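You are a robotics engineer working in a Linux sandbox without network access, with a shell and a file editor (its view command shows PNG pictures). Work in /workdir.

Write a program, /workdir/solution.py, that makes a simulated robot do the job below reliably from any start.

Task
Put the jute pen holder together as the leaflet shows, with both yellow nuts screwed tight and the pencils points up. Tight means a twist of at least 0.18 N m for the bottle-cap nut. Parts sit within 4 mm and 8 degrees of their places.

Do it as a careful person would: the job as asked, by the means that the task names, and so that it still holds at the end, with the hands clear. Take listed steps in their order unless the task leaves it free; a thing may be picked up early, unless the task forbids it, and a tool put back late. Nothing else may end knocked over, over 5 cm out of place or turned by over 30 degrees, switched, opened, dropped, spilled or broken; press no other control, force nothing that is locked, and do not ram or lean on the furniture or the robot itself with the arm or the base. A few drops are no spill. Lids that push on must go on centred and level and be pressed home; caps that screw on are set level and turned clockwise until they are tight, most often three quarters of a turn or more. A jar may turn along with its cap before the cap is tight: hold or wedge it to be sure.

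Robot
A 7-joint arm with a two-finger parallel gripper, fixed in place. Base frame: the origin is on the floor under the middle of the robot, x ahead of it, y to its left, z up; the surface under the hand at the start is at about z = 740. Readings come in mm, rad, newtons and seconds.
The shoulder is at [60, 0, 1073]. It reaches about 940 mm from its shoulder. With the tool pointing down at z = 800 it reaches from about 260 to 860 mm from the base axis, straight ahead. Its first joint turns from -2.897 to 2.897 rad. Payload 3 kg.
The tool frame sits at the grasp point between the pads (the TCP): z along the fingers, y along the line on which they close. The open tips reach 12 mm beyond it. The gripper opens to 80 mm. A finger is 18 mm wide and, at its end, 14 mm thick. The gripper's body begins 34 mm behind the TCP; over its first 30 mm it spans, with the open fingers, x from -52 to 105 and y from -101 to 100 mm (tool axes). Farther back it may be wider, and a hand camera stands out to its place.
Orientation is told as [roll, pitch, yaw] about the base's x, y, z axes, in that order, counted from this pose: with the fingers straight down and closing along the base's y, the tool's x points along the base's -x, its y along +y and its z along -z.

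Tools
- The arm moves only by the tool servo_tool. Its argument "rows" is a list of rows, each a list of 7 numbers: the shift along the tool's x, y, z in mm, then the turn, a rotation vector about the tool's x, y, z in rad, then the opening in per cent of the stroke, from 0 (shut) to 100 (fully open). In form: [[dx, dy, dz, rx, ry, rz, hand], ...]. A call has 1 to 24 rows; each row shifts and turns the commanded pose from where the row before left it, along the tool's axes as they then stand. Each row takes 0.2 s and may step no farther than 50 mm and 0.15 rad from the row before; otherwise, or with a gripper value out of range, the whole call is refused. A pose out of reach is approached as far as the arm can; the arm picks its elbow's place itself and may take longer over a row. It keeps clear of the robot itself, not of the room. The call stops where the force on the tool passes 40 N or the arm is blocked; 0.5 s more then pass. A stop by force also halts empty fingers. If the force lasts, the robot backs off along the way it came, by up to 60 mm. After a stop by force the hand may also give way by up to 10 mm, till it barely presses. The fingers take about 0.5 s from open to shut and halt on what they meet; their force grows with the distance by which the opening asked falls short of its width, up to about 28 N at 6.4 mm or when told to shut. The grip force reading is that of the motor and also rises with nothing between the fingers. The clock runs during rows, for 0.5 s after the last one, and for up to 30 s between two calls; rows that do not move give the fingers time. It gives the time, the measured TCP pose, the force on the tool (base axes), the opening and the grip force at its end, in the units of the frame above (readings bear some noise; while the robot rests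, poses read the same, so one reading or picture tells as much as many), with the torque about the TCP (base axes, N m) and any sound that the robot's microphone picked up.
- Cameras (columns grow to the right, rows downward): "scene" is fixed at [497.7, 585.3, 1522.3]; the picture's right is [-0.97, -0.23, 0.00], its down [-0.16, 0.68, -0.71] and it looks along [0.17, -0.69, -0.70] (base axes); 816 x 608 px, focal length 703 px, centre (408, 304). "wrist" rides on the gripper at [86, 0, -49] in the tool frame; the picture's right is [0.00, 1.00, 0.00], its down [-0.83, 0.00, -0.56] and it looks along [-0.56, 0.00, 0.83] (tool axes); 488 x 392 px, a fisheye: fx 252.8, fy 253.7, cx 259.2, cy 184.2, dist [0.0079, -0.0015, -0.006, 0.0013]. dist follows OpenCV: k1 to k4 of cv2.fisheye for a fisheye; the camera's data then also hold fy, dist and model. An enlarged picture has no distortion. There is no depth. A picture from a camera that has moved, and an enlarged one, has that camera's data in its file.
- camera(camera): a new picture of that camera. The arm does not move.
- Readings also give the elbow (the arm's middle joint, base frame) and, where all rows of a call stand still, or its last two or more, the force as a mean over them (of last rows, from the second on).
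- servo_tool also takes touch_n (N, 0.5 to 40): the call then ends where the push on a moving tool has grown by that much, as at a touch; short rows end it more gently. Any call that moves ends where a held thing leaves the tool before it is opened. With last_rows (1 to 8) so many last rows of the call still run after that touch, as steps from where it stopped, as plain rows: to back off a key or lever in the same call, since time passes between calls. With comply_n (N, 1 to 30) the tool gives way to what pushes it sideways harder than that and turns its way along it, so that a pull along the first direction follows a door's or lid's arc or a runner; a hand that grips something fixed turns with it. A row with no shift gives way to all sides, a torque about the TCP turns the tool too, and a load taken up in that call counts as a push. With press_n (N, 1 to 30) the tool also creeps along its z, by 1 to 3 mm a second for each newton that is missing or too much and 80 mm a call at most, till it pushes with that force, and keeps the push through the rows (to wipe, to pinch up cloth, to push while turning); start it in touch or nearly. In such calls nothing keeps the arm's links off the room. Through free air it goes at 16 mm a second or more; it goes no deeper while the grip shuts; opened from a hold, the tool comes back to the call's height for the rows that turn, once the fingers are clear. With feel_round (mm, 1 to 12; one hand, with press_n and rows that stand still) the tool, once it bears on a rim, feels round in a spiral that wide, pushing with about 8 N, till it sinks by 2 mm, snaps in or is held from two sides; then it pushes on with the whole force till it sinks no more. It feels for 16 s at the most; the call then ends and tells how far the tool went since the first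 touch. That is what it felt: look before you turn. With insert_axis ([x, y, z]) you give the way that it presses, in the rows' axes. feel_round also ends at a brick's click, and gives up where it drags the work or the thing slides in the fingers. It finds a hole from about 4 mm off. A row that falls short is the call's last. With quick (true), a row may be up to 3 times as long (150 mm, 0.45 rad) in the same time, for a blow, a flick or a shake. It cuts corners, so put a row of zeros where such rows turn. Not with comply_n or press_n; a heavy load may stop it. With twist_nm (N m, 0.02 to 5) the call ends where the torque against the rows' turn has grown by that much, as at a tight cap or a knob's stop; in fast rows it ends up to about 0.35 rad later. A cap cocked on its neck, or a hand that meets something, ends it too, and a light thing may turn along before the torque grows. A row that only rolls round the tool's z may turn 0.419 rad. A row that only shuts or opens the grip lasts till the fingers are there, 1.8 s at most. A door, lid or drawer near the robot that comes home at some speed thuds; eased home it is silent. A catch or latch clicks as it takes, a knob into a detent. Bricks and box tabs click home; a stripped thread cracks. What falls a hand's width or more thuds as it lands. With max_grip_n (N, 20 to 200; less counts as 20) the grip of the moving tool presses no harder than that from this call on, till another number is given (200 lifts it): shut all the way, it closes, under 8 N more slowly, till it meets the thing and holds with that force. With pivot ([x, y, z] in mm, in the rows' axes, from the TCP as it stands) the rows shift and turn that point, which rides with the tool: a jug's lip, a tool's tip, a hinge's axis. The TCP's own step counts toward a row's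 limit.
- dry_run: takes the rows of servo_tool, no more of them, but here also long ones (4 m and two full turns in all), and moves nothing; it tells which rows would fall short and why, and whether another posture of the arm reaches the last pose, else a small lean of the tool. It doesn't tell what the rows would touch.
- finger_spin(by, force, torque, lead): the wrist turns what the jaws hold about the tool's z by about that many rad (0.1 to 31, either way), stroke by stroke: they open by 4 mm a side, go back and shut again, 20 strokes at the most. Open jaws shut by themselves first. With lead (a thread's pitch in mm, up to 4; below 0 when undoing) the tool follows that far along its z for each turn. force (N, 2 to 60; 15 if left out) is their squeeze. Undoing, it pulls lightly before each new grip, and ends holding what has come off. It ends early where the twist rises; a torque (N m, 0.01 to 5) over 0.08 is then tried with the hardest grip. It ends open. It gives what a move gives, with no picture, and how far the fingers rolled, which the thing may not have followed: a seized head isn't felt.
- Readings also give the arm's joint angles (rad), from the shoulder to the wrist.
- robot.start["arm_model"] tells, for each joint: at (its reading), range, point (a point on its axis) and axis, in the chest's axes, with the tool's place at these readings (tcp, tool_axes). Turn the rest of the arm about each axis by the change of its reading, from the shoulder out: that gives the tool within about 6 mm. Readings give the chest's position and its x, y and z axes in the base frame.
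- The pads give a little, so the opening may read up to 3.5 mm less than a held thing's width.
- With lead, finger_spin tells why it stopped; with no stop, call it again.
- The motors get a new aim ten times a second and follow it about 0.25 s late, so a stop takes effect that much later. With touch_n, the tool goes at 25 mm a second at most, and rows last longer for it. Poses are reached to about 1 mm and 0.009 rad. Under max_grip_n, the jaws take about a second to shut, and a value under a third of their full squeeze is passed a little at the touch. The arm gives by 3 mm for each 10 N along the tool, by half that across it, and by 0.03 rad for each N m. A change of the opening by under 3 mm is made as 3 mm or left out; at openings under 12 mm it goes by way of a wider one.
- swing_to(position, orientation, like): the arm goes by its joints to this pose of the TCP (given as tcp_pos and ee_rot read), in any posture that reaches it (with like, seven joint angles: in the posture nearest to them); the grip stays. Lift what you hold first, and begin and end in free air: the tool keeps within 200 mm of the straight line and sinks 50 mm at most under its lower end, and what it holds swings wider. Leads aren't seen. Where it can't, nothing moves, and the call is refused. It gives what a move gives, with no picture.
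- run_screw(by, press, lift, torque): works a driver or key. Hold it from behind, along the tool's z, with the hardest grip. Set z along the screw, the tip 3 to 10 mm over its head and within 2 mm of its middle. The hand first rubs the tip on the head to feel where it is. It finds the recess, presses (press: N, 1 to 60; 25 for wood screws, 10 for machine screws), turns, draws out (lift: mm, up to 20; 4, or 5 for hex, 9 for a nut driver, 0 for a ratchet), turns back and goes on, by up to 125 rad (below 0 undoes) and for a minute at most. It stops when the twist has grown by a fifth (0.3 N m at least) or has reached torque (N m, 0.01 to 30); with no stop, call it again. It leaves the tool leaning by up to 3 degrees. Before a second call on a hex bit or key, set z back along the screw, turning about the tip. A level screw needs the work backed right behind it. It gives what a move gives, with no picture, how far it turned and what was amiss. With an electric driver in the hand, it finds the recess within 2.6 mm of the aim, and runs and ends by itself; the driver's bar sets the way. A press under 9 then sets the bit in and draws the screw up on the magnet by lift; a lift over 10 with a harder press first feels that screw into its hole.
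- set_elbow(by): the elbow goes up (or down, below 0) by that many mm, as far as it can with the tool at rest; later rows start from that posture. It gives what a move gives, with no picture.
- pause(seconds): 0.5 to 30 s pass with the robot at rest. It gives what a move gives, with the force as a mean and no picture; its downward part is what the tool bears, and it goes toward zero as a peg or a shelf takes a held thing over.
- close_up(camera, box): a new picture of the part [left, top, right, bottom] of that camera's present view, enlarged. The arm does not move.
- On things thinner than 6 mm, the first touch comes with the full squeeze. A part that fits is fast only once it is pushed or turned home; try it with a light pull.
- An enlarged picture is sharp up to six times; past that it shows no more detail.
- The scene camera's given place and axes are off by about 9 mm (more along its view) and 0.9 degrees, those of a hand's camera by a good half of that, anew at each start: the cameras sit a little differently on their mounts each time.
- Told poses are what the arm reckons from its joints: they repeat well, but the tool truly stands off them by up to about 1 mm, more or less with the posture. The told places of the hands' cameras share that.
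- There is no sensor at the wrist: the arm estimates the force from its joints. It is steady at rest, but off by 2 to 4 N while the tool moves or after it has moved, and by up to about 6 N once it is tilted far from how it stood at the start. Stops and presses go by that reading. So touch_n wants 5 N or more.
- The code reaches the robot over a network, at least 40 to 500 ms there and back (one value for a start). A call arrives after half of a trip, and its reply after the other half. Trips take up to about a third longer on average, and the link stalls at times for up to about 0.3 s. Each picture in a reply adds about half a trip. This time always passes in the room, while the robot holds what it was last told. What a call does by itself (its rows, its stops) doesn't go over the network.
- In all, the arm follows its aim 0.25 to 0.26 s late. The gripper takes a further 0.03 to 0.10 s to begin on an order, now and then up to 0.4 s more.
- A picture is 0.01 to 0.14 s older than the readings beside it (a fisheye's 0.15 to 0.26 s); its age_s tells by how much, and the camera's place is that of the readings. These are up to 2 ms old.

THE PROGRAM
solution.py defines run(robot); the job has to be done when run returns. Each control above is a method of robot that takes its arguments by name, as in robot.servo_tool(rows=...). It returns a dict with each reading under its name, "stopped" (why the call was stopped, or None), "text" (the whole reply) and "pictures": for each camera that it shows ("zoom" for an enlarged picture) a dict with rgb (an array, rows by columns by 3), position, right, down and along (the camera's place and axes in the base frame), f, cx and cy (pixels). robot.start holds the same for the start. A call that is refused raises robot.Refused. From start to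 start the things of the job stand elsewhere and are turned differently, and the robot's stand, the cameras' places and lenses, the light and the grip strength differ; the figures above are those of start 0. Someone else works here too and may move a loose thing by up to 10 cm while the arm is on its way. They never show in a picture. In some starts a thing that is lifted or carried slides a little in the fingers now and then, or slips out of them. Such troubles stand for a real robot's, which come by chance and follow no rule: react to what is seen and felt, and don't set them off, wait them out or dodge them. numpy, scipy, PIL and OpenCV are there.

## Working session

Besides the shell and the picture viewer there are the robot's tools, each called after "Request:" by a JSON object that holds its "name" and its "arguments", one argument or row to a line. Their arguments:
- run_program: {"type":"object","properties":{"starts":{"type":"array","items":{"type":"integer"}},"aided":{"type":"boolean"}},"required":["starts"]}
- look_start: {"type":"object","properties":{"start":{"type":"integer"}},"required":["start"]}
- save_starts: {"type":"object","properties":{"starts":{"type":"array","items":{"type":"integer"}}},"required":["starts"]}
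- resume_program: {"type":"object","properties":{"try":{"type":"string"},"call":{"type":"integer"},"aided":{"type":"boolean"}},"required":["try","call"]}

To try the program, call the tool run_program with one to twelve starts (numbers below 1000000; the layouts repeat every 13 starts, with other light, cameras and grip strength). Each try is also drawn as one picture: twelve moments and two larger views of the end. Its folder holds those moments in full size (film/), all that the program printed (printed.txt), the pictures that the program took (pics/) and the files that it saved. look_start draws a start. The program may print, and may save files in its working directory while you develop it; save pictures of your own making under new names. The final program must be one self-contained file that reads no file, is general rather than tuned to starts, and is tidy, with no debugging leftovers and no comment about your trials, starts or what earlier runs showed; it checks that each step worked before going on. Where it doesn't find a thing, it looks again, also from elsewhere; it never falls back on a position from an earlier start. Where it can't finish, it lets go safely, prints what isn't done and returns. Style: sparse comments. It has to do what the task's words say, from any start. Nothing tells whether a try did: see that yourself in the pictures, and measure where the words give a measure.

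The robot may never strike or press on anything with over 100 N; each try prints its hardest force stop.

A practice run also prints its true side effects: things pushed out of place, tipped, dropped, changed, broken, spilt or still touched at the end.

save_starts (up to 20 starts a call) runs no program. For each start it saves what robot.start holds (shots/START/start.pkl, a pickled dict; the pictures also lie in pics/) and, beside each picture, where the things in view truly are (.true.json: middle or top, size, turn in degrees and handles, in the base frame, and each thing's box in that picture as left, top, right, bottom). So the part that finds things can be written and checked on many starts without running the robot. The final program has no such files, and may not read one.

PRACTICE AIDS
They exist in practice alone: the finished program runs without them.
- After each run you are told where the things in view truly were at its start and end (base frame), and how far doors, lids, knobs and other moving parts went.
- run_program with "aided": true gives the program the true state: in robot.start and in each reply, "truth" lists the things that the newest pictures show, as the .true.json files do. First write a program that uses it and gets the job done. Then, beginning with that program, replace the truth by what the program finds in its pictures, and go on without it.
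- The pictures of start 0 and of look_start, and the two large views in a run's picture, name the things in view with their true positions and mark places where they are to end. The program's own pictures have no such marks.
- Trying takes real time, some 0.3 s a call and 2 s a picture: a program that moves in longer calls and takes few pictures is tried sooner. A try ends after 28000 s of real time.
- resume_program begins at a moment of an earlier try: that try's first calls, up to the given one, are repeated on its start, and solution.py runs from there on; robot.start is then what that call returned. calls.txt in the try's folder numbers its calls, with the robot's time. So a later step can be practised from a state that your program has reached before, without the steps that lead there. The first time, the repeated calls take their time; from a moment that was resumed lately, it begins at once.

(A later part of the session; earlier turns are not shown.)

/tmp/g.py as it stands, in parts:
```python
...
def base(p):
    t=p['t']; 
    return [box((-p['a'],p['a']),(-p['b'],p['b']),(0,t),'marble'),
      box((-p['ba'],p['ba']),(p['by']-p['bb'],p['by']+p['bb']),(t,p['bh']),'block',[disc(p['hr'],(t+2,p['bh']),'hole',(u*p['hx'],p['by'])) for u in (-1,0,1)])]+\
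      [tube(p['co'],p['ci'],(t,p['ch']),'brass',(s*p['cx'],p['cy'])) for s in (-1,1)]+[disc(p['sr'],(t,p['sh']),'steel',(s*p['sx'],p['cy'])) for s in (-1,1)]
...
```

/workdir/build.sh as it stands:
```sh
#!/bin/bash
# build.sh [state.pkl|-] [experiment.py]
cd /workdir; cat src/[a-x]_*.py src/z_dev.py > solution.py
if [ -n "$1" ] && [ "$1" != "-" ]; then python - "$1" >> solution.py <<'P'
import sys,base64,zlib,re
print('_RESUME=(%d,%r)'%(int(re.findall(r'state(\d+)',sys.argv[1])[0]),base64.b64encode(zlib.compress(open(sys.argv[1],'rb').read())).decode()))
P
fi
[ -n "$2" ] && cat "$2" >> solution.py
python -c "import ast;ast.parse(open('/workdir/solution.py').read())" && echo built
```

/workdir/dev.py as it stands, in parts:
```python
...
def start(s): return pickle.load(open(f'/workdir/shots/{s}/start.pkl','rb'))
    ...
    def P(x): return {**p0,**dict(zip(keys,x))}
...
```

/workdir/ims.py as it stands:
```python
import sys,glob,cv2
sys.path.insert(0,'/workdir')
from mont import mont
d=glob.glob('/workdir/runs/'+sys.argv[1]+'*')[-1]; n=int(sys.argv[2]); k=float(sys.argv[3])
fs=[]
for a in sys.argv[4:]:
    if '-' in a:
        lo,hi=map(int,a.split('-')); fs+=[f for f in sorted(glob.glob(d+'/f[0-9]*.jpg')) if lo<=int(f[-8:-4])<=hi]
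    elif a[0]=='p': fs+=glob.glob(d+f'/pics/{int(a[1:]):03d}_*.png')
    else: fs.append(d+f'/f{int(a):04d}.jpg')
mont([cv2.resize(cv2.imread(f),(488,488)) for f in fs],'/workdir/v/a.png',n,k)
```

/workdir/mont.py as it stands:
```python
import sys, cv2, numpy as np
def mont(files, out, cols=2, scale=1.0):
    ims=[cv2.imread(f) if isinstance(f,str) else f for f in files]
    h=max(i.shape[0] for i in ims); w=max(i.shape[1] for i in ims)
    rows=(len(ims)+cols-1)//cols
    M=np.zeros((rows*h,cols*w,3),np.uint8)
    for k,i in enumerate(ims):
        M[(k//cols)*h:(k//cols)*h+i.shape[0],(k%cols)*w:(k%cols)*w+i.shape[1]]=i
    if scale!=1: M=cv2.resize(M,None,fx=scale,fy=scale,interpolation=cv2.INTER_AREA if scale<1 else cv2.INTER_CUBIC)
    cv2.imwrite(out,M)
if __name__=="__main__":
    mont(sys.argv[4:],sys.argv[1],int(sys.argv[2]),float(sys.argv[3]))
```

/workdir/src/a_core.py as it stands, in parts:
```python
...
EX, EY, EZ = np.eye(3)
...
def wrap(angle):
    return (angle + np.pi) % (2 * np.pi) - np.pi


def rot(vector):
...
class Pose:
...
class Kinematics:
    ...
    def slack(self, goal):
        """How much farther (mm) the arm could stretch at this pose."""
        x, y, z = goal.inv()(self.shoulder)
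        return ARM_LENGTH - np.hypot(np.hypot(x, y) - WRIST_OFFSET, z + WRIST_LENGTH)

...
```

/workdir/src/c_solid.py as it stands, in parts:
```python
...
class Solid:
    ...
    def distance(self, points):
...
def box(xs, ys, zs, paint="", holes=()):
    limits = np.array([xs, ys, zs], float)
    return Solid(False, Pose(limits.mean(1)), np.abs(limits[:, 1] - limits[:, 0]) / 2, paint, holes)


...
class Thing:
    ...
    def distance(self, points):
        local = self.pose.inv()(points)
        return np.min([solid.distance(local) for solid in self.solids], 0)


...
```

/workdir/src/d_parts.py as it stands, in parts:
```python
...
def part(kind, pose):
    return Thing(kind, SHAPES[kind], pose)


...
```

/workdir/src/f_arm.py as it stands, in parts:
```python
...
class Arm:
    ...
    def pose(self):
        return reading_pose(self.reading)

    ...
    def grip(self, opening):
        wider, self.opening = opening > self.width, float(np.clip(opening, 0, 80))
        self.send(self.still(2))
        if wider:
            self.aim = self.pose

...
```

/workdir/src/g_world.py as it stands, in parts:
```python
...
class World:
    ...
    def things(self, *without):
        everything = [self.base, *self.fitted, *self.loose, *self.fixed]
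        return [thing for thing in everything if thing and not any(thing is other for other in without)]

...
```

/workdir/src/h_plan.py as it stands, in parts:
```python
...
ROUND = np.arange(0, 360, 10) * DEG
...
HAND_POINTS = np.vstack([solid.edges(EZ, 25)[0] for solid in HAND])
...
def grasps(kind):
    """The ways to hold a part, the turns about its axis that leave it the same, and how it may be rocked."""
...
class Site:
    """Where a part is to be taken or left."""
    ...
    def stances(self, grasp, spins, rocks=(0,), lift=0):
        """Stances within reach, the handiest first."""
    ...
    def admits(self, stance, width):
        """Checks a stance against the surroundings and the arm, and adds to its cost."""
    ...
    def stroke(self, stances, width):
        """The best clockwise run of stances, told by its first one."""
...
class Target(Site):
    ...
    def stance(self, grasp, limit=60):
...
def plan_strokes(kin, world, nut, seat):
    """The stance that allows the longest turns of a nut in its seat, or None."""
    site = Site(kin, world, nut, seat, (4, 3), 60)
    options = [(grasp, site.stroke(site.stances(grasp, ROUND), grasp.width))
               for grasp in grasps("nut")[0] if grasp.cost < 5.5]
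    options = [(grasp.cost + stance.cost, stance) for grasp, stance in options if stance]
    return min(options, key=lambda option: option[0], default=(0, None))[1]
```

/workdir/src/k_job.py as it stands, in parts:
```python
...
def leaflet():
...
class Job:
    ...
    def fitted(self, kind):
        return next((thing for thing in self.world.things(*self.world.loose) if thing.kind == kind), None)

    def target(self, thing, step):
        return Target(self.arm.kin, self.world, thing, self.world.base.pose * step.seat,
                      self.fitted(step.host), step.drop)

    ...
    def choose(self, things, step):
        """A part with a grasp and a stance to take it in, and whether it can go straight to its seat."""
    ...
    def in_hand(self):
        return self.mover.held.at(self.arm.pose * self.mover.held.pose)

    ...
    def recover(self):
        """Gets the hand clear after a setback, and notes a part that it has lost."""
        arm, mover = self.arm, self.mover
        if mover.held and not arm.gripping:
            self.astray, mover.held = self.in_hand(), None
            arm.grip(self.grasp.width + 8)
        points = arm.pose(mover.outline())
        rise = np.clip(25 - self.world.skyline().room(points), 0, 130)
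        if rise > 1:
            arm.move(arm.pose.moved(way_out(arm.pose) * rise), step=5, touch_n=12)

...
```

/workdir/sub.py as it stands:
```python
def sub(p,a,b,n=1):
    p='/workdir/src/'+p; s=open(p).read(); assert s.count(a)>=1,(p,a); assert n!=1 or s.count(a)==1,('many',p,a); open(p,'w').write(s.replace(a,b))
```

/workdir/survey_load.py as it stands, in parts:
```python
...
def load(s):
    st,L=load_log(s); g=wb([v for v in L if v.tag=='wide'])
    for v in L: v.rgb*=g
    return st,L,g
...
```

```bash
cd /workdir && python - <<'E'
from sub import sub
sub('k_job.py','''            self.astray, mover.held = self.in_hand(), None
            arm.grip(self.grasp.width + 8)
''','''            self.astray, mover.held = self.in_hand(), None
            arm.grip(self.grasp.width + 8)
        elif arm.gripping and not mover.held:
            arm.grip(arm.width + 8)
''')
E
cat > t_plan.py <<'E'
exec(open('/workdir/dev.py').read())
import time
ALL=pickle.load(open('layouts.pkl','rb'))
def job_for(s):
    A=ALL[s]; P=[]
    for k,p,R in A['parts']:
        if not any(q.kind==k and np.linalg.norm(q.pose.p-p)<10 for q in P): P.append(part(k,Pose(p,R)))
    T=Pose(*A['T']); w=World(740); w.base=[p for p in P if p.kind=='base'][0]; w.loose=[p for p in P if p.kind!='base']
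    w.fixed=[part('leaflet',Pose(*A['lf'])),part('cradle',T),part('divider rack',T*Pose((-205,-15.5,0))),part('pencil rack',T*Pose((217,-25,0)))]
    w.walls=[Thing('wall',[box((-402,-400),(-600,500),(0,600))],T)]
    w.bare=T([(u,v,0) for u in range(-330,330,20) for v in range(-380,0,20)])[:,:2]
    class O: pass
    j=object.__new__(Job); j.arm=O(); j.arm.kin=Kinematics(start(s)); j.world=w; j.scout=O(); j.scout.frame=T; j.left=leaflet()
    return j
hd=lambda q,w:np.degrees(wrap(np.arctan2(-q.R[0,1],q.R[1,1])-w.base.pose.yaw))
if __name__=='__main__':
  lim=float(sys.argv[1])
  for s in map(int,sys.argv[2:]):
    j=job_for(s); w=j.world; kin=j.arm.kin; print('layout',s)
    for step in j.left:
        t=time.time(); goal=w.base.pose*step.seat
        if step.screw:
            b=plan_strokes(kin,w,w.fitted[-1],goal)
            print('  strokes',b and f"c{b.cost:.1f} {np.degrees(b.stroke):.0f} tilt {np.degrees(np.arcsin(-b.pose.R[2,0])):.0f} rm {b.room:.1f}",f'{time.time()-t:.1f}s'); w.fitted[-1].pose=goal; continue
        c=[p for p in w.loose if p.kind==step.kind]
        if c:
            try:
                th,g,a,direct=j.choose(c,step); b=j.target(th,step).stance(g)
                if not direct or g.cost+a.cost+b.cost>lim:
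                    print(f"  {step.kind:15s} {'' if direct else 'STOPOVER'} {time.time()-t:4.1f}s c{g.cost:4.1f} w{g.width} {np.round(g.pose((0,0,3))).astype(int)} t{np.degrees(np.arcsin(-g.pose.R[2,0])):.0f} |hd{hd(a.pose,w):4.0f} roll{np.degrees(a.pose.R[2,1]):3.0f} op{a.opening} rm{a.room:4.1f} sl{kin.slack(a.pose):3.0f} c{a.cost:.1f} |", b and f"hd{hd(b.pose,w):4.0f} rm{b.room:4.1f} l{b.lift} c{b.cost:.1f}")
            except Setback as e: print('  ',e); th=c[0]
            w.loose.remove(th)
        w.fitted.append(part(step.kind,goal))
E
./build.sh; export OMP_NUM_THREADS=1; (python t_plan.py 9 0 1 2 3 4 5 6 > /tmp/a.txt 2>&1 & python t_plan.py 9 7 8 9 10 11 12 > /tmp/b.txt 2>&1; wait); cat /tmp/a.txt /tmp/b.txt
```

```text
built
layout 0
  strokes c2.1 140 tilt -0 rm 2.7 19.5s
  strokes c2.8 120 tilt -20 rm 4.0 9.1s
layout 1
  strokes c2.1 140 tilt 10 rm 4.4 19.3s
  strokes c2.5 120 tilt -20 rm 4.0 10.5s
layout 2
  reel            STOPOVER 13.7s c 3.0 w26 [ 0  0 26] t32 |hd 147 roll-16 op40 rm 1.5 sl 10 c9.7 | hd 150 rm14.1 l0 c2.1
  strokes c2.1 140 tilt -0 rm 2.7 18.6s
  strokes c2.8 120 tilt -20 rm 4.0 9.4s
layout 3
  strokes c2.1 140 tilt -0 rm 2.7 18.4s
  strokes c2.5 120 tilt -20 rm 4.0 9.8s
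layout 4
  yoke              0.5s c 4.6 w32 [79  0  9] t-0 |hd-177 roll -5 op46 rm 1.2 sl  7 c6.8 | hd-180 rm10.1 l0 c0.3
  strokes c2.1 140 tilt 10 rm 4.4 16.4s
  strokes c5.3 60 tilt -20 rm 4.0 8.2s
  orange divider  STOPOVER  2.3s c 1.0 w50 [ 0  0 51] t32 |hd  93 roll  0 op64 rm11.0 sl 27 c0.8 | None
layout 5
  reel            STOPOVER  7.4s c 6.6 w26 [ 0  0 32] t40 |hd 146 roll -8 op40 rm 9.1 sl  3 c7.1 | hd 130 rm14.1 l0 c2.1
  strokes c2.1 140 tilt 10 rm 4.4 19.7s
  strokes c2.5 120 tilt -20 rm 4.0 10.6s
layout 6
  strokes c2.1 140 tilt -0 rm 2.7 18.9s
  strokes c3.6 120 tilt -20 rm 4.0 8.1s
layout 7
  reel            STOPOVER  8.5s c 9.6 w26 [-5  0 32] t40 |hd 139 roll-16 op40 rm 4.3 sl  5 c8.9 | hd 160 rm14.1 l0 c0.1
  strokes c2.1 140 tilt -0 rm 2.7 18.5s
  strokes c2.7 120 tilt -20 rm 4.0 9.2s
layout 8
  strokes c2.1 140 tilt 10 rm 4.4 19.1s
  strokes c2.5 120 tilt -20 rm 4.0 12.5s
layout 9
  reel            STOPOVER 21.2s c 7.1 w26 [ 0  0 32] t-46 |hd -27 roll  0 op40 rm 1.2 sl  5 c6.2 | hd  70 rm12.8 l0 c2.2
  strokes c2.1 140 tilt 10 rm 4.4 18.4s
  strokes c2.5 120 tilt -20 rm 4.0 9.7s
layout 10
  strokes c2.1 140 tilt 10 rm 4.4 17.5s
  strokes c3.6 100 tilt -20 rm 4.0 8.9s
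layout 11
  strokes c2.0 140 tilt 10 rm 4.4 20.2s
  strokes c2.5 120 tilt -20 rm 4.0 12.4s
layout 12
  strokes c2.1 140 tilt 10 rm 4.4 19.8s
   the nut cannot be gripped where it is
  strokes c2.5 120 tilt -20 rm 4.0 11.1s
```

```bash
cd /workdir && python - <<'E'
from sub import sub
sub('h_plan.py','''    options = [(grasp, site.stroke(site.stances(grasp, ROUND), grasp.width))
               for grasp in grasps("nut")[0] if grasp.cost < 5.5]
    options = [(grasp.cost + stance.cost, stance) for grasp, stance in options if stance]
    return min(options, key=lambda option: option[0], default=(0, None))[1]
''','''    best, limit = None, 14
    for grasp in sorted(grasps("nut")[0], key=lambda g: g.cost):
        stance = grasp.cost + 2 < limit and site.stroke(site.stances(grasp, ROUND), grasp.width)
        if stance and grasp.cost + stance.cost < limit:
            best, limit = stance, grasp.cost + stance.cost
    return best
''')
E
cat > t1.py <<'E'
exec(open('t_plan.py').read().split("if __name__")[0])
j=job_for(12); w=j.world; kin=j.arm.kin
for t in w.loose:
    if t.kind in('nut','reel'): print(t.kind,t.pose.p,np.linalg.norm(t.pose.p[:2]-kin.shoulder[:2]))
nut=max((t for t in w.loose if t.kind=='nut'),key=lambda t:np.linalg.norm(t.pose.p[:2]-kin.shoulder[:2]))
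print('shoulder',kin.shoulder)
fam,spins,rocks=grasps('nut'); site=Site(kin,w,nut,nut.pose,(7,5,3),50)
for g in fam:
    sl=max(kin.slack(nut.pose*Pose(R=rot(EZ*s))*g.pose) for s in spins)
    st=site.stances(g,spins,rocks)
    if sl>-25: print(np.round(g.pose((0,0,3))),round(np.degrees(np.arcsin(-g.pose.R[2,0]))),round(sl),len(st),sum(site.admits(s,30) for s in st), round(min((g.pose(HAND_POINTS)[:,2]).min(),99),1))
for t in w.things(nut):
    d=t.distance(nut.pose.p+EZ*7)
    if d<120: print(t.kind,round(d))
E
OMP_NUM_THREADS=1 python t1.py
```

```text
reel [301. 450. 740.] 510.4241471560686
reel [316. 539. 740.] 596.662224378249
nut [665. 643. 740.] 882.8097246859031
nut [435.664 209.72  740.   ] 430.1523065894056
shoulder [  60.1    0.  1073. ]
[ 0.  0. 13.] 25 -14 0 0 19.3
[ 0.  0. 17.] 25 -14 0 0 23.1
[ 0.  0. 13.] 32 -3 2 0 7.0
[-5.  0. 13.] 32 2 19 0 7.0
[ 0.  0. 17.] 32 -2 6 0 10.6
[-5.  0. 17.] 32 3 19 0 10.6
[ 0.  0. 14.] 40 5 27 0 -7.1
[-5.  0. 14.] 40 10 31 0 -7.1
[ 0.  0. 17.] 40 6 27 0 -3.7
[-5.  0. 17.] 40 11 33 0 -3.7
[ 0.  0. 13.] 47 8 33 0 -19.4
[-5.  0. 13.] 47 13 38 0 -19.4
[ 0.  0. 17.] 47 9 35 0 -15.8
[-5.  0. 17.] 47 14 39 0 -15.8
[ 0.  0. 13.] 54 8 37 0 -31.3
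[-5.  0. 13.] 54 12 40 0 -31.3
[ 0.  0. 17.] 54 9 37 0 -27.4
[-5.  0. 17.] 54 13 43 0 -27.4
[ 0.  0. 17.] -20 -24 0 0 43.4
[ 0.  0. 13.] -30 -6 0 0 28.1
[ 5.  0. 13.] -30 -1 8 0 28.1
[ 0.  0. 17.] -30 -5 0 0 31.7
[ 5.  0. 17.] -30 0 10 0 31.7
[ 0.  0. 14.] -38 4 25 0 18.6
[ 5.  0. 14.] -38 9 29 0 18.6
[ 0.  0. 17.] -38 5 25 0 22.0
[ 5.  0. 17.] -38 10 30 0 22.0
[ 0.  0. 13.] -46 8 32 0 8.7
[ 5.  0. 13.] -46 12 38 0 8.7
[ 0.  0. 17.] -46 9 35 0 12.2
[ 5.  0. 17.] -46 14 39 0 12.2
[ 0.  0. 13.] -54 8 37 0 -1.3
[ 5.  0. 13.] -54 12 40 0 -1.3
[ 0.  0. 17.] -54 9 37 0 2.6
[ 5.  0. 17.] -54 13 43 0 2.6
orange divider 91
blue divider 83
divider rack 72
```

Request:
{"name": "run_program", "arguments": {
  "starts": [1,0,4],
  "aided": true
}}

```text
start 1: the program ran to its end; ended at 176 s after 119 calls; force stops 0; side effects: none; picture: runs/017_start1/film.png
truly, at the start (base frame, mm): marble pen holder base middle [281.0, -543.0, 773.0], turned 176.0 degrees; tall twine-wound can middle [551.0, -402.0, 798.0], turned 43.0 degrees; short twine-wound can middle [478.0, -555.0, 775.0], turned -91.0 degrees; white cotton reel middle [353.0, -367.0, 757.0], turned 56.0 degrees; white cotton reel middle [553.0, -591.0, 757.0], turned 168.0 degrees; plywood yoke middle [278.0, -686.0, 758.0], turned 178.0 degrees; red bangle middle [113.0, -444.0, 746.0], turned -2.0 degrees; green bangle middle [68.0, -548.0, 746.0], turned 11.0 degrees; green bangle middle [-15.0, -701.0, 746.0], turned -96.0 degrees; red bangle middle [129.0, -315.0, 746.0], turned 60.0 degrees; orange divider middle [485.0, -658.0, 772.0], turned 178.0 degrees; blue divider middle [483.0, -702.0, 772.0], turned 178.0 degrees; red colouring pencil middle [60.0, -653.0, 758.0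], turned 88.0 degrees; yellow colouring pencil middle [59.0, -688.0, 758.0], turned -92.0 degrees; blue colouring pencil middle [62.0, -616.0, 758.0], turned -92.0 degrees; bottle-cap nut middle [264.0, -408.0, 747.0], turned 65.0 degrees
truly, at the end (base frame, mm): marble pen holder base middle [281.0, -543.0, 773.0], turned 176.0 degrees; tall twine-wound can middle [551.0, -402.0, 798.0], turned 43.0 degrees; short twine-wound can middle [521.0, -513.0, 775.0], turned -92.0 degrees; white cotton reel middle [353.0, -367.0, 757.0], turned 56.0 degrees; white cotton reel middle [553.0, -591.0, 757.0], turned 168.0 degrees; plywood yoke middle [278.0, -686.0, 758.0], turned 178.0 degrees; red bangle middle [113.0, -444.0, 746.0], turned -2.0 degrees; green bangle middle [68.0, -548.0, 746.0], turned 11.0 degrees; green bangle middle [-15.0, -701.0, 746.0], turned -96.0 degrees; red bangle middle [129.0, -315.0, 746.0], turned 60.0 degrees; orange divider middle [485.0, -658.0, 772.0], turned 178.0 degrees; blue divider middle [483.0, -702.0, 772.0], turned 178.0 degrees; red colouring pencil middle [60.0, -653.0, 758.0], turned 88.0 degrees; yellow colouring pencil middle [59.0, -688.0, 758.0], turned -92.0 degrees; blue colouring pencil middle [62.0, -616.0, 758.0], turned -92.0 degrees; bottle-cap nut middle [264.0, -408.0, 747.0], turned 65.0 degrees
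Trying to fit the short can: the hand met something on its way down.
Trying to fit the short can: the hand met something on its way down.
Trying to fit the short can: the hand met something on its way down.
Trying to fit the short can: the hand met something on its way down.
Trying to fit the short can: the hand met something on its way down.
Trying to fit the short can: the hand met something on its way down.
Trying to fit the short can: the hand met something on its way down.
Trying to fit the short can: the hand met something on its way down.
Trying to fit the short can: the hand met something on its way down.
calls 119 clock 175.6 left 18 setbacks 9

start 0: the program ran to its end; ended at 1647 s after 806 calls; force stops 0; side effects: none; picture: runs/017_start0/film.png
truly, at the start (base frame, mm): marble pen holder base middle [678.0, -79.0, 773.0], turned -136.0 degrees; tall twine-wound can middle [806.0, 162.0, 798.0], turned -94.0 degrees; short twine-wound can middle [900.0, 121.0, 775.0], turned -110.0 degrees; white cotton reel middle [697.0, 173.0, 757.0], turned -174.0 degrees; white cotton reel middle [531.0, -177.0, 757.0], turned 7.0 degrees; plywood yoke middle [764.0, -166.0, 758.0], turned -134.0 degrees; red bangle middle [350.0, -275.0, 746.0], turned -34.0 degrees; green bangle middle [675.0, -253.0, 746.0], turned 59.0 degrees; green bangle middle [418.0, -29.0, 746.0], turned 107.0 degrees; red bangle middle [680.0, -404.0, 746.0], turned -27.0 degrees; orange divider middle [879.0, 8.0, 772.0], turned -134.0 degrees; blue divider middle [911.0, -23.0, 772.0], turned -134.0 degrees; red colouring pencil middle [594.0, -307.0, 758.0], turned 136.0 degrees; yellow colouring pencil middle [617.0, -333.0, 758.0], turned -44.0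 degrees; blue colouring pencil middle [567.0, -281.0, 758.0], turned -44.0 degrees; bottle-cap nut middle [494.0, 71.0, 747.0], turned -160.0 degrees
truly, at the end (base frame, mm): marble pen holder base middle [673.0, -77.0, 773.0], turned -139.0 degrees; tall twine-wound can middle [709.0, -67.0, 816.0], turned -111.0 degrees; short twine-wound can middle [659.0, -111.0, 793.0], turned -130.0 degrees; white cotton reel middle [604.0, -157.0, 775.0], turned 156.0 degrees; white cotton reel middle [762.0, -20.0, 775.0], turned 28.0 degrees; plywood yoke middle [683.0, -89.0, 794.0], turned -139.0 degrees; red bangle middle [708.0, -68.0, 803.0], turned -3.0 degrees; green bangle middle [708.0, -67.0, 815.0], turned -20.0 degrees; green bangle middle [660.0, -110.0, 803.0], turned 6.0 degrees; red bangle middle [660.0, -111.0, 815.0], turned -27.0 degrees; orange divider middle [660.0, -111.0, 816.0], turned -138.0 degrees; blue divider middle [659.0, -111.0, 816.0], turned -48.0 degrees; red colouring pencil middle [673.0, -17.0, 829.0], turned -64.0 degrees; yellow colouring pencil middle [646.0, -46.0, 828.0], turned 26.0 degrees; blue colouring pencil middle [617.0, -74.0, 829.0], turned 33.0 degrees; bottle-cap nut middle [604.0, -158.0, 804.0], turned 156.0 degrees
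Trying to fit the tall can: the grip missed.
Trying to fit the nut: the nut does not pass the base.
Trying to fit the nut: the nut does not pass the base.
calls 806 clock 1646.5 left 0 setbacks 3

start 4: the program ran to its end; ended at 730 s after 384 calls; force stops 0; side effects: none; picture: runs/017_start4/film.png
truly, at the start (base frame, mm): marble pen holder base middle [488.0, 563.0, 773.0], turned -55.0 degrees; tall twine-wound can middle [261.0, 650.0, 798.0], turned -169.0 degrees; short twine-wound can middle [348.0, 542.0, 775.0], turned -25.0 degrees; white cotton reel middle [283.0, 441.0, 757.0], turned 63.0 degrees; white cotton reel middle [341.0, 744.0, 757.0], turned -2.0 degrees; plywood yoke middle [588.0, 630.0, 758.0], turned -52.0 degrees; red bangle middle [372.0, 332.0, 746.0], turned -95.0 degrees; green bangle middle [455.0, 266.0, 746.0], turned -116.0 degrees; green bangle middle [589.0, 413.0, 746.0], turned 35.0 degrees; red bangle middle [628.0, 328.0, 746.0], turned -116.0 degrees; orange divider middle [432.0, 769.0, 772.0], turned -52.0 degrees; blue divider middle [467.0, 796.0, 772.0], turned -52.0 degrees; red colouring pencil middle [704.0, 442.0, 758.0], turned -142.0 degrees; yellow colouring pencil middle [731.0, 463.0, 758.0], turned 38.0 degrees; blue colouring pencil middle [674.0, 419.0, 758.0], turned 38.0 degrees; bottle-cap nut middle [185.0, 744.0, 747.0], turned -125.0 degrees
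truly, at the end (base frame, mm): marble pen holder base middle [487.0, 562.0, 773.0], turned -56.0 degrees; tall twine-wound can middle [481.0, 598.0, 816.0], turned 175.0 degrees; short twine-wound can middle [518.0, 543.0, 793.0], turned -29.0 degrees; white cotton reel middle [558.0, 483.0, 775.0], turned 0.0 degrees; plywood yoke middle [499.0, 571.0, 794.0], turned -57.0 degrees; red bangle middle [372.0, 332.0, 746.0], turned -95.0 degrees; green bangle middle [455.0, 266.0, 746.0], turned -116.0 degrees; green bangle middle [589.0, 413.0, 746.0], turned 35.0 degrees; red bangle middle [628.0, 328.0, 746.0], turned -116.0 degrees; orange divider middle [432.0, 769.0, 772.0], turned -52.0 degrees; blue divider middle [467.0, 796.0, 772.0], turned -52.0 degrees; red colouring pencil middle [704.0, 442.0, 758.0], turned -142.0 degrees; yellow colouring pencil middle [731.0, 463.0, 758.0], turned 38.0 degrees; blue colouring pencil middle [674.0, 419.0, 758.0], turned 38.0 degrees; bottle-cap nut middle [186.0, 740.0, 747.0], turned -125.0 degrees; bottle-cap nut middle [558.0, 483.0, 804.0], turned 163.0 degrees
Trying to fit the reel: the reel sticks on its way down.
Trying to fit the reel: the reel sticks on its way down.
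Trying to fit the nut: the nut does not pass the base.
Trying to fit the nut: no free way was found.
Trying to fit the nut: no free way was found.
Trying to fit the nut: no free way was found.
Trying to fit the nut: no free way was found.
Trying to fit the nut: no free way was found.
Trying to fit the nut: no free way was found.
Trying to fit the nut: no free way was found.
Trying to fit the nut: no free way was found.
Trying to fit the nut: no free way was found.
Trying to fit the nut: no free way was found.
Trying to fit the nut: no free way was found.
Trying to fit the nut: no free way was found.
Trying to fit the nut: no free way was found.
Trying to fit the nut: no free way was found.
calls 384 clock 729.6 left 11 setbacks 18
```

```bash
cd /workdir; grep -n "STEP" runs/017_start1/log.txt | head -3; sed -n '/STATE surveyed/,$p' runs/017_start1/log.txt | head -60 | cut -c1-200
```

```text
1:[   0    0.0] === STEP fit the short can [33. 16. 18.]
40:[  65  105.5] === STEP fit the short can [33. 16. 18.]
47:[  70  112.6] === STEP fit the short can [33. 16. 18.]
[  61  101.0] STATE surveyed
[  61  101.0]   plan c0.0+0.0 w50 at [ 0.  0. 53.] tilt -0 pick hd 134 roll -0 op 64 rm 25.0 slack 107
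[  65  105.5]     fit short can      sh 0.51 d [10.24 -3.71 -0.02] deg [-0.  0. -0.] 0.1s
[  65  105.5] === STEP fit the short can [33. 16. 18.]
[  65  105.5] STATE short can
[  65  105.5]   plan c0.0+0.0 w50 at [ 0.  0. 53.] tilt -0 pick hd 134 roll -0 op 64 rm 25.0 slack 98
[  67  106.9]     fit short can      sh 0.57 d [ 3.74 -1.41 -0.2 ] deg [-0.  0.  0.] 0.1s
[  69  110.5]       move STOP err [ 0.89 -2.21 24.44] mrad [ 3. -7.  5.] F [0.5, -0.3, 2.1] touch
[  69  110.5] !!! SETBACK the hand met something on its way down
[  70  112.6]       move ok err [-1.17  1.71 -1.39] mrad [-6. 10.  1.] F [-0.4, 0.5, -0.9] touch
[  70  112.6] === STEP fit the short can [33. 16. 18.]
[  70  112.6] STATE short can
[  70  112.6]   plan c0.0+0.0 w50 at [ 0.  0. 53.] tilt -0 pick hd 134 roll -0 op 64 rm 25.0 slack 95
[  72  113.8]     fit short can      sh 0.53 d [ 2.85 -0.9  -0.06] deg [-0.  0. -0.] 0.1s
[  74  117.7]       move STOP err [ 0.64 -2.   22.3 ] mrad [ 0. -6.  6.] F [1.1, -1.6, 2.2] touch
[  74  117.7] !!! SETBACK the hand met something on its way down
[  75  119.9]       move ok err [-1.3   1.59 -1.26] mrad [-0.  4. -1.] F [-0.6, 1.4, -0.9] touch
[  75  119.9] === STEP fit the short can [33. 16. 18.]
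[  75  119.9] STATE short can
[  75  119.9]   plan c0.0+0.0 w50 at [ 0.  0. 53.] tilt -0 pick hd 134 roll -0 op 64 rm 25.0 slack 93
[  77  121.1]     fit short can      sh 0.53 d [ 2.28 -0.4   0.22] deg [ 0.  0. -0.] 0.1s
[  79  124.3]       move STOP err [ 0.66 -0.2  25.87] mrad [ 2.  2. -1.] F [1.0, -0.1, 0.8] touch
[  79  124.3] !!! SETBACK the hand met something on its way down
[  80  126.3]       move ok err [-0.3   0.5  -0.06] mrad [-1.  2.  0.] F [0.2, -0.4, 0.3] touch
[  80  126.3] === STEP fit the short can [33. 16. 18.]
[  80  126.3] STATE short can
[  80  126.3]   plan c0.0+0.0 w50 at [ 0.  0. 53.] tilt -0 pick hd 134 roll -0 op 64 rm 25.0 slack 91
[  82  127.5]     fit short can      sh 0.50 d [ 2.33 -0.78 -0.14] deg [ 0. -0.  0.] 0.1s
[  84  131.1]       move STOP err [ 0.93 -1.12 25.42] mrad [ 1. -2. -1.] F [-0.2, 1.6, 1.6] touch
[  84  131.1] !!! SETBACK the hand met something on its way down
[  85  133.1]       move ok err [-0.66  1.73 -1.18] mrad [-1.  2. -0.] F [1.3, 0.0, -1.1] touch
[  85  133.1] === STEP fit the short can [33. 16. 18.]
[  85  133.1] STATE short can
[  85  133.1]   plan c0.0+0.0 w50 at [ 0.  0. 53.] tilt -0 pick hd 134 roll -0 op 64 rm 25.0 slack 89
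[  87  134.3]     fit short can      sh 0.53 d [ 1.11  0.37 -0.07] deg [-0.  0. -0.] 0.1s
[  89  137.8]       move STOP err [-0.38 -0.69 24.88] mrad [-0. -7.  7.] F [1.0, 1.4, 1.9] touch
[  89  137.8] !!! SETBACK the hand met something on its way down
[  90  139.8]       move ok err [ 0.09  1.18 -0.78] mrad [-1.  2. -0.] F [-0.1, 0.2, -1.1] touch
[  90  139.8] === STEP fit the short can [33. 16. 18.]
[  90  139.8] STATE short can
[  90  139.8]   plan c0.0+0.0 w50 at [ 0.  0. 53.] tilt -0 pick hd 134 roll -0 op 64 rm 25.0 slack 88
[  92  141.0]     fit short can      sh 0.53 d [ 0.93 -0.23 -0.03] deg [-0.  0. -0.] 0.1s
[  94  144.4]       move STOP err [ 1.49 -0.96 24.51] mrad [ 2. -5. -3.] F [0.3, -0.8, 4.7] touch
[  94  144.4] !!! SETBACK the hand met something on its way down
[  95  146.4]       move ok err [-1.51  0.98 -1.63] mrad [-1.  2.  2.] F [0.3, 1.0, 0.2] touch
[  95  146.4] === STEP fit the short can [33. 16. 18.]
[  95  146.4] STATE short can
[  95  146.4]   plan c0.0+0.0 w50 at [ 0.  0. 53.] tilt -0 pick hd 134 roll -0 op 64 rm 25.0 slack 88
[  97  147.6]     fit short can      sh 0.54 d [ 2.43 -0.17  0.08] deg [-0.  0. -0.] 0.1s
[  99  150.8]       move STOP err [ 0.36  0.21 26.13] mrad [-1. -5.  7.] F [-1.8, 0.1, -0.2] touch
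[  99  150.8] !!! SETBACK the hand met something on its way down
[ 100  152.8]       move ok err [-0.25  0.24  0.76] mrad [-1. -1.  0.] F [1.1, 1.2, -1.3] touch
[ 100  152.8] === STEP fit the short can [33. 16. 18.]
[ 100  152.8] STATE short can
[ 100  152.8]   plan c0.0+0.0 w50 at [ 0.  0. 53.] tilt -0 pick hd 134 roll -0 op 64 rm 25.0 slack 86
[ 102  154.0]     fit short can      sh 0.50 d [-1.16  0.7  -0.  ] deg [-0.  0. -0.] 0.1s
[ 104  157.5]       move STOP err [ 0.42 -0.79 24.93] mrad [-2. -4. -3.] F [-0.2, 0.2, 3.4] touch
[ 104  157.5] !!! SETBACK the hand met something on its way down
[ 105  159.5]       move ok err [-0.56  0.93 -1.49] mrad [2. 1. 1.] F [-1.0, 1.6, 0.3] touch
[ 105  159.5] === STEP fit the short can [33. 16. 18.]
```

View /workdir/runs/017_start0/film.png

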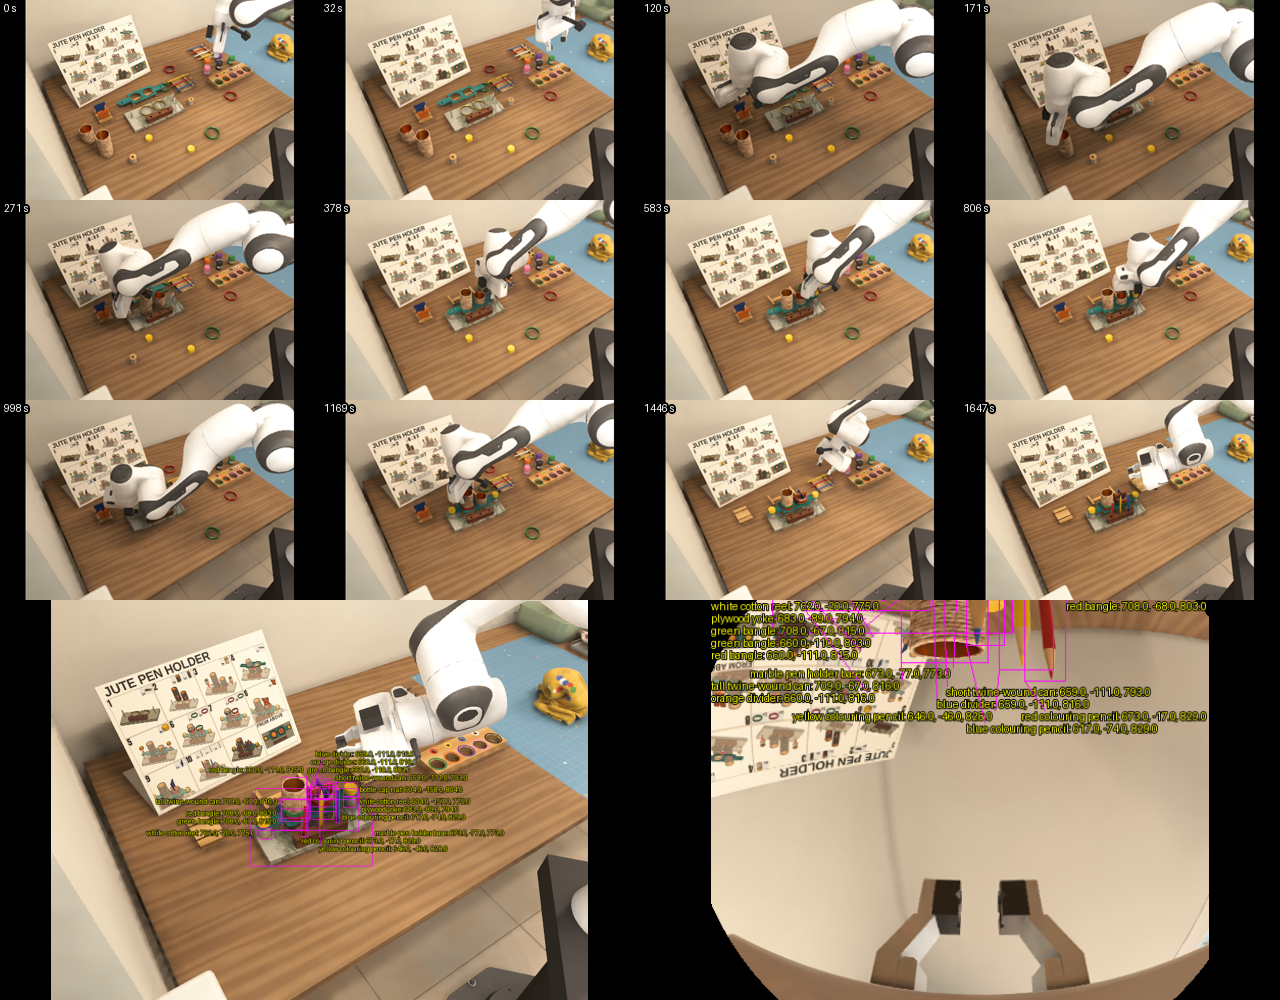

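```bash
cd /workdir && ls -l --time-style=full-iso runs/017_start0/ | sed -n '2,4p;$p'; ls -l --time-style=full-iso solution.py runs/017_start*/printed.txt; python ims.py 017_start1 3 0.8 65 67 72; sed -n '/STATE surveyed/,$p' runs/017_start0/log.txt | grep -v "STATE\|truth err" | awk '/STEP fit the tall/{p=1} /STEP fit the reel/{p=0} p' | cut -c1-170 | head -30
```

```text
-rw-r--r-- 1 agent agent    18228 1970-01-01 00:00:00.000000000 +0000 calls.txt
-rw-r--r-- 1 agent agent   100416 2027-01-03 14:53:43.200616487 +0000 f0057.jpg
-rw-r--r-- 1 agent agent    60720 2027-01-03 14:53:50.373423928 +0000 f0061.jpg
-rw-r--r-- 1 agent agent    91887 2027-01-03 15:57:11.474124595 +0000 state0773.pkl
-rw-r--r-- 1 agent agent    196 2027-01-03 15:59:39.457104543 +0000 runs/017_start0/printed.txt
-rw-r--r-- 1 agent agent    662 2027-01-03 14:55:07.068941212 +0000 runs/017_start1/printed.txt
-rw-r--r-- 1 agent agent    855 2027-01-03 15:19:39.657003323 +0000 runs/017_start4/printed.txt
-rw-r--r-- 1 agent agent 102681 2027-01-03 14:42:41.325908288 +0000 solution.py
[  86  166.1] === STEP fit the tall can [-33.  16.  18.]
[  86  166.1]   plan c0.1+0.0 w50 at [  0.   0. 100.] tilt 10 pick hd 146 roll -0 op 64 rm 25.0 slack 76
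[  91  173.5]     fit tall can       sh 0.94 d [-1.54 -0.23  0.26] deg [ 0. -0.  0.] 0.1s
[  93  179.2]       move ok err [-0.18 -0.55  0.15] mrad [1. 2. 8.] F [0.2, 1.0, 1.4] touch
[  94  180.8]       grip (36,) -> 36.5 7.7 F [-0.1, 0.4, 3.0]
[  95  182.1]       grip (64,) -> 63.8 0.0 F [0.3, 1.3, 1.6]
[  95  182.1] !!! SETBACK the grip missed
[  96  185.7]       move ok err [-0.02 -0.1   0.7 ] mrad [0. 0. 0.] F [-0.2, 1.3, -0.5] touch
[  96  185.7] === STEP fit the tall can [-33.  16.  18.]
[  96  185.7]   plan c0.1+0.0 w50 at [  0.   0. 100.] tilt 10 pick hd 146 roll 0 op 64 rm 25.0 slack 77
[  98  187.3]     fit tall can       sh 0.96 d [-0.09 -0.32  0.06] deg [ 0. -0.  0.] 0.1s
[ 100  193.4]       move ok err [-0.08 -0.23  0.19] mrad [-4. -3. -2.] F [-0.3, 1.6, 1.3] touch
[ 101  195.4]       grip (36,) -> 37.2 6.2 F [-0.7, 2.7, 3.4]
[ 103  198.8]   taken width 37.2
[ 103  198.8]   put seat [-33.  16.  18.] c0.0 hd 130 op 58 rm 25.0 lift 0
[ 108  204.9]     fit tall can       sh 0.99 d [-0.77  0.07  0.92] deg [-0.1  0.6  0.1] 0.2s
[ 108  204.9]     fit base           sh 0.84 d [0.42 0.11 0.07] deg [ 0. -0.  0.] 0.2s
[ 110  208.2]     fit tall can       sh 0.96 d [ 0.23 -0.03 -0.11] deg [-0.  -0.2  0.1] 0.1s
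[ 110  208.2]     fit base           sh 0.89 d [-0.17 -0.05  0.35] deg [-0.  -0.   0.1] 0.2s
[ 110  208.2]   sight (30, 'base') foot 44.6 offset [-0.17 -0.05  0.  ]
[ 113  215.0]       move ok err [0.28 0.44 0.12] mrad [-1. -5.  6.] F [-0.5, 1.2, 1.1] touch
[ 114  215.0]     fit tall can       sh 0.96 d [ 0.01 -0.   -0.03] deg [ 0.  -0.1  0.1] 0.1s
[ 114  215.0]   passed foot 23.2
[ 115  217.9]       move ok err [-0.54  0.04  1.04] mrad [-2. -2. -4.] F [0.4, 1.3, 4.5] touch
[ 115  217.9]   lowered foot 18.0 F [0.4, 1.3, 4.5]
[ 116  219.4]       grip (58,) -> 58.1 0.0 F [0.3, 0.7, 2.4]
[ 119  222.6]     fit tall can       sh 0.99 d [-0.99  0.22  0.4 ] deg [ 0.1 -0.2 -0. ] 0.1s
[ 119  222.6]   traced True
```

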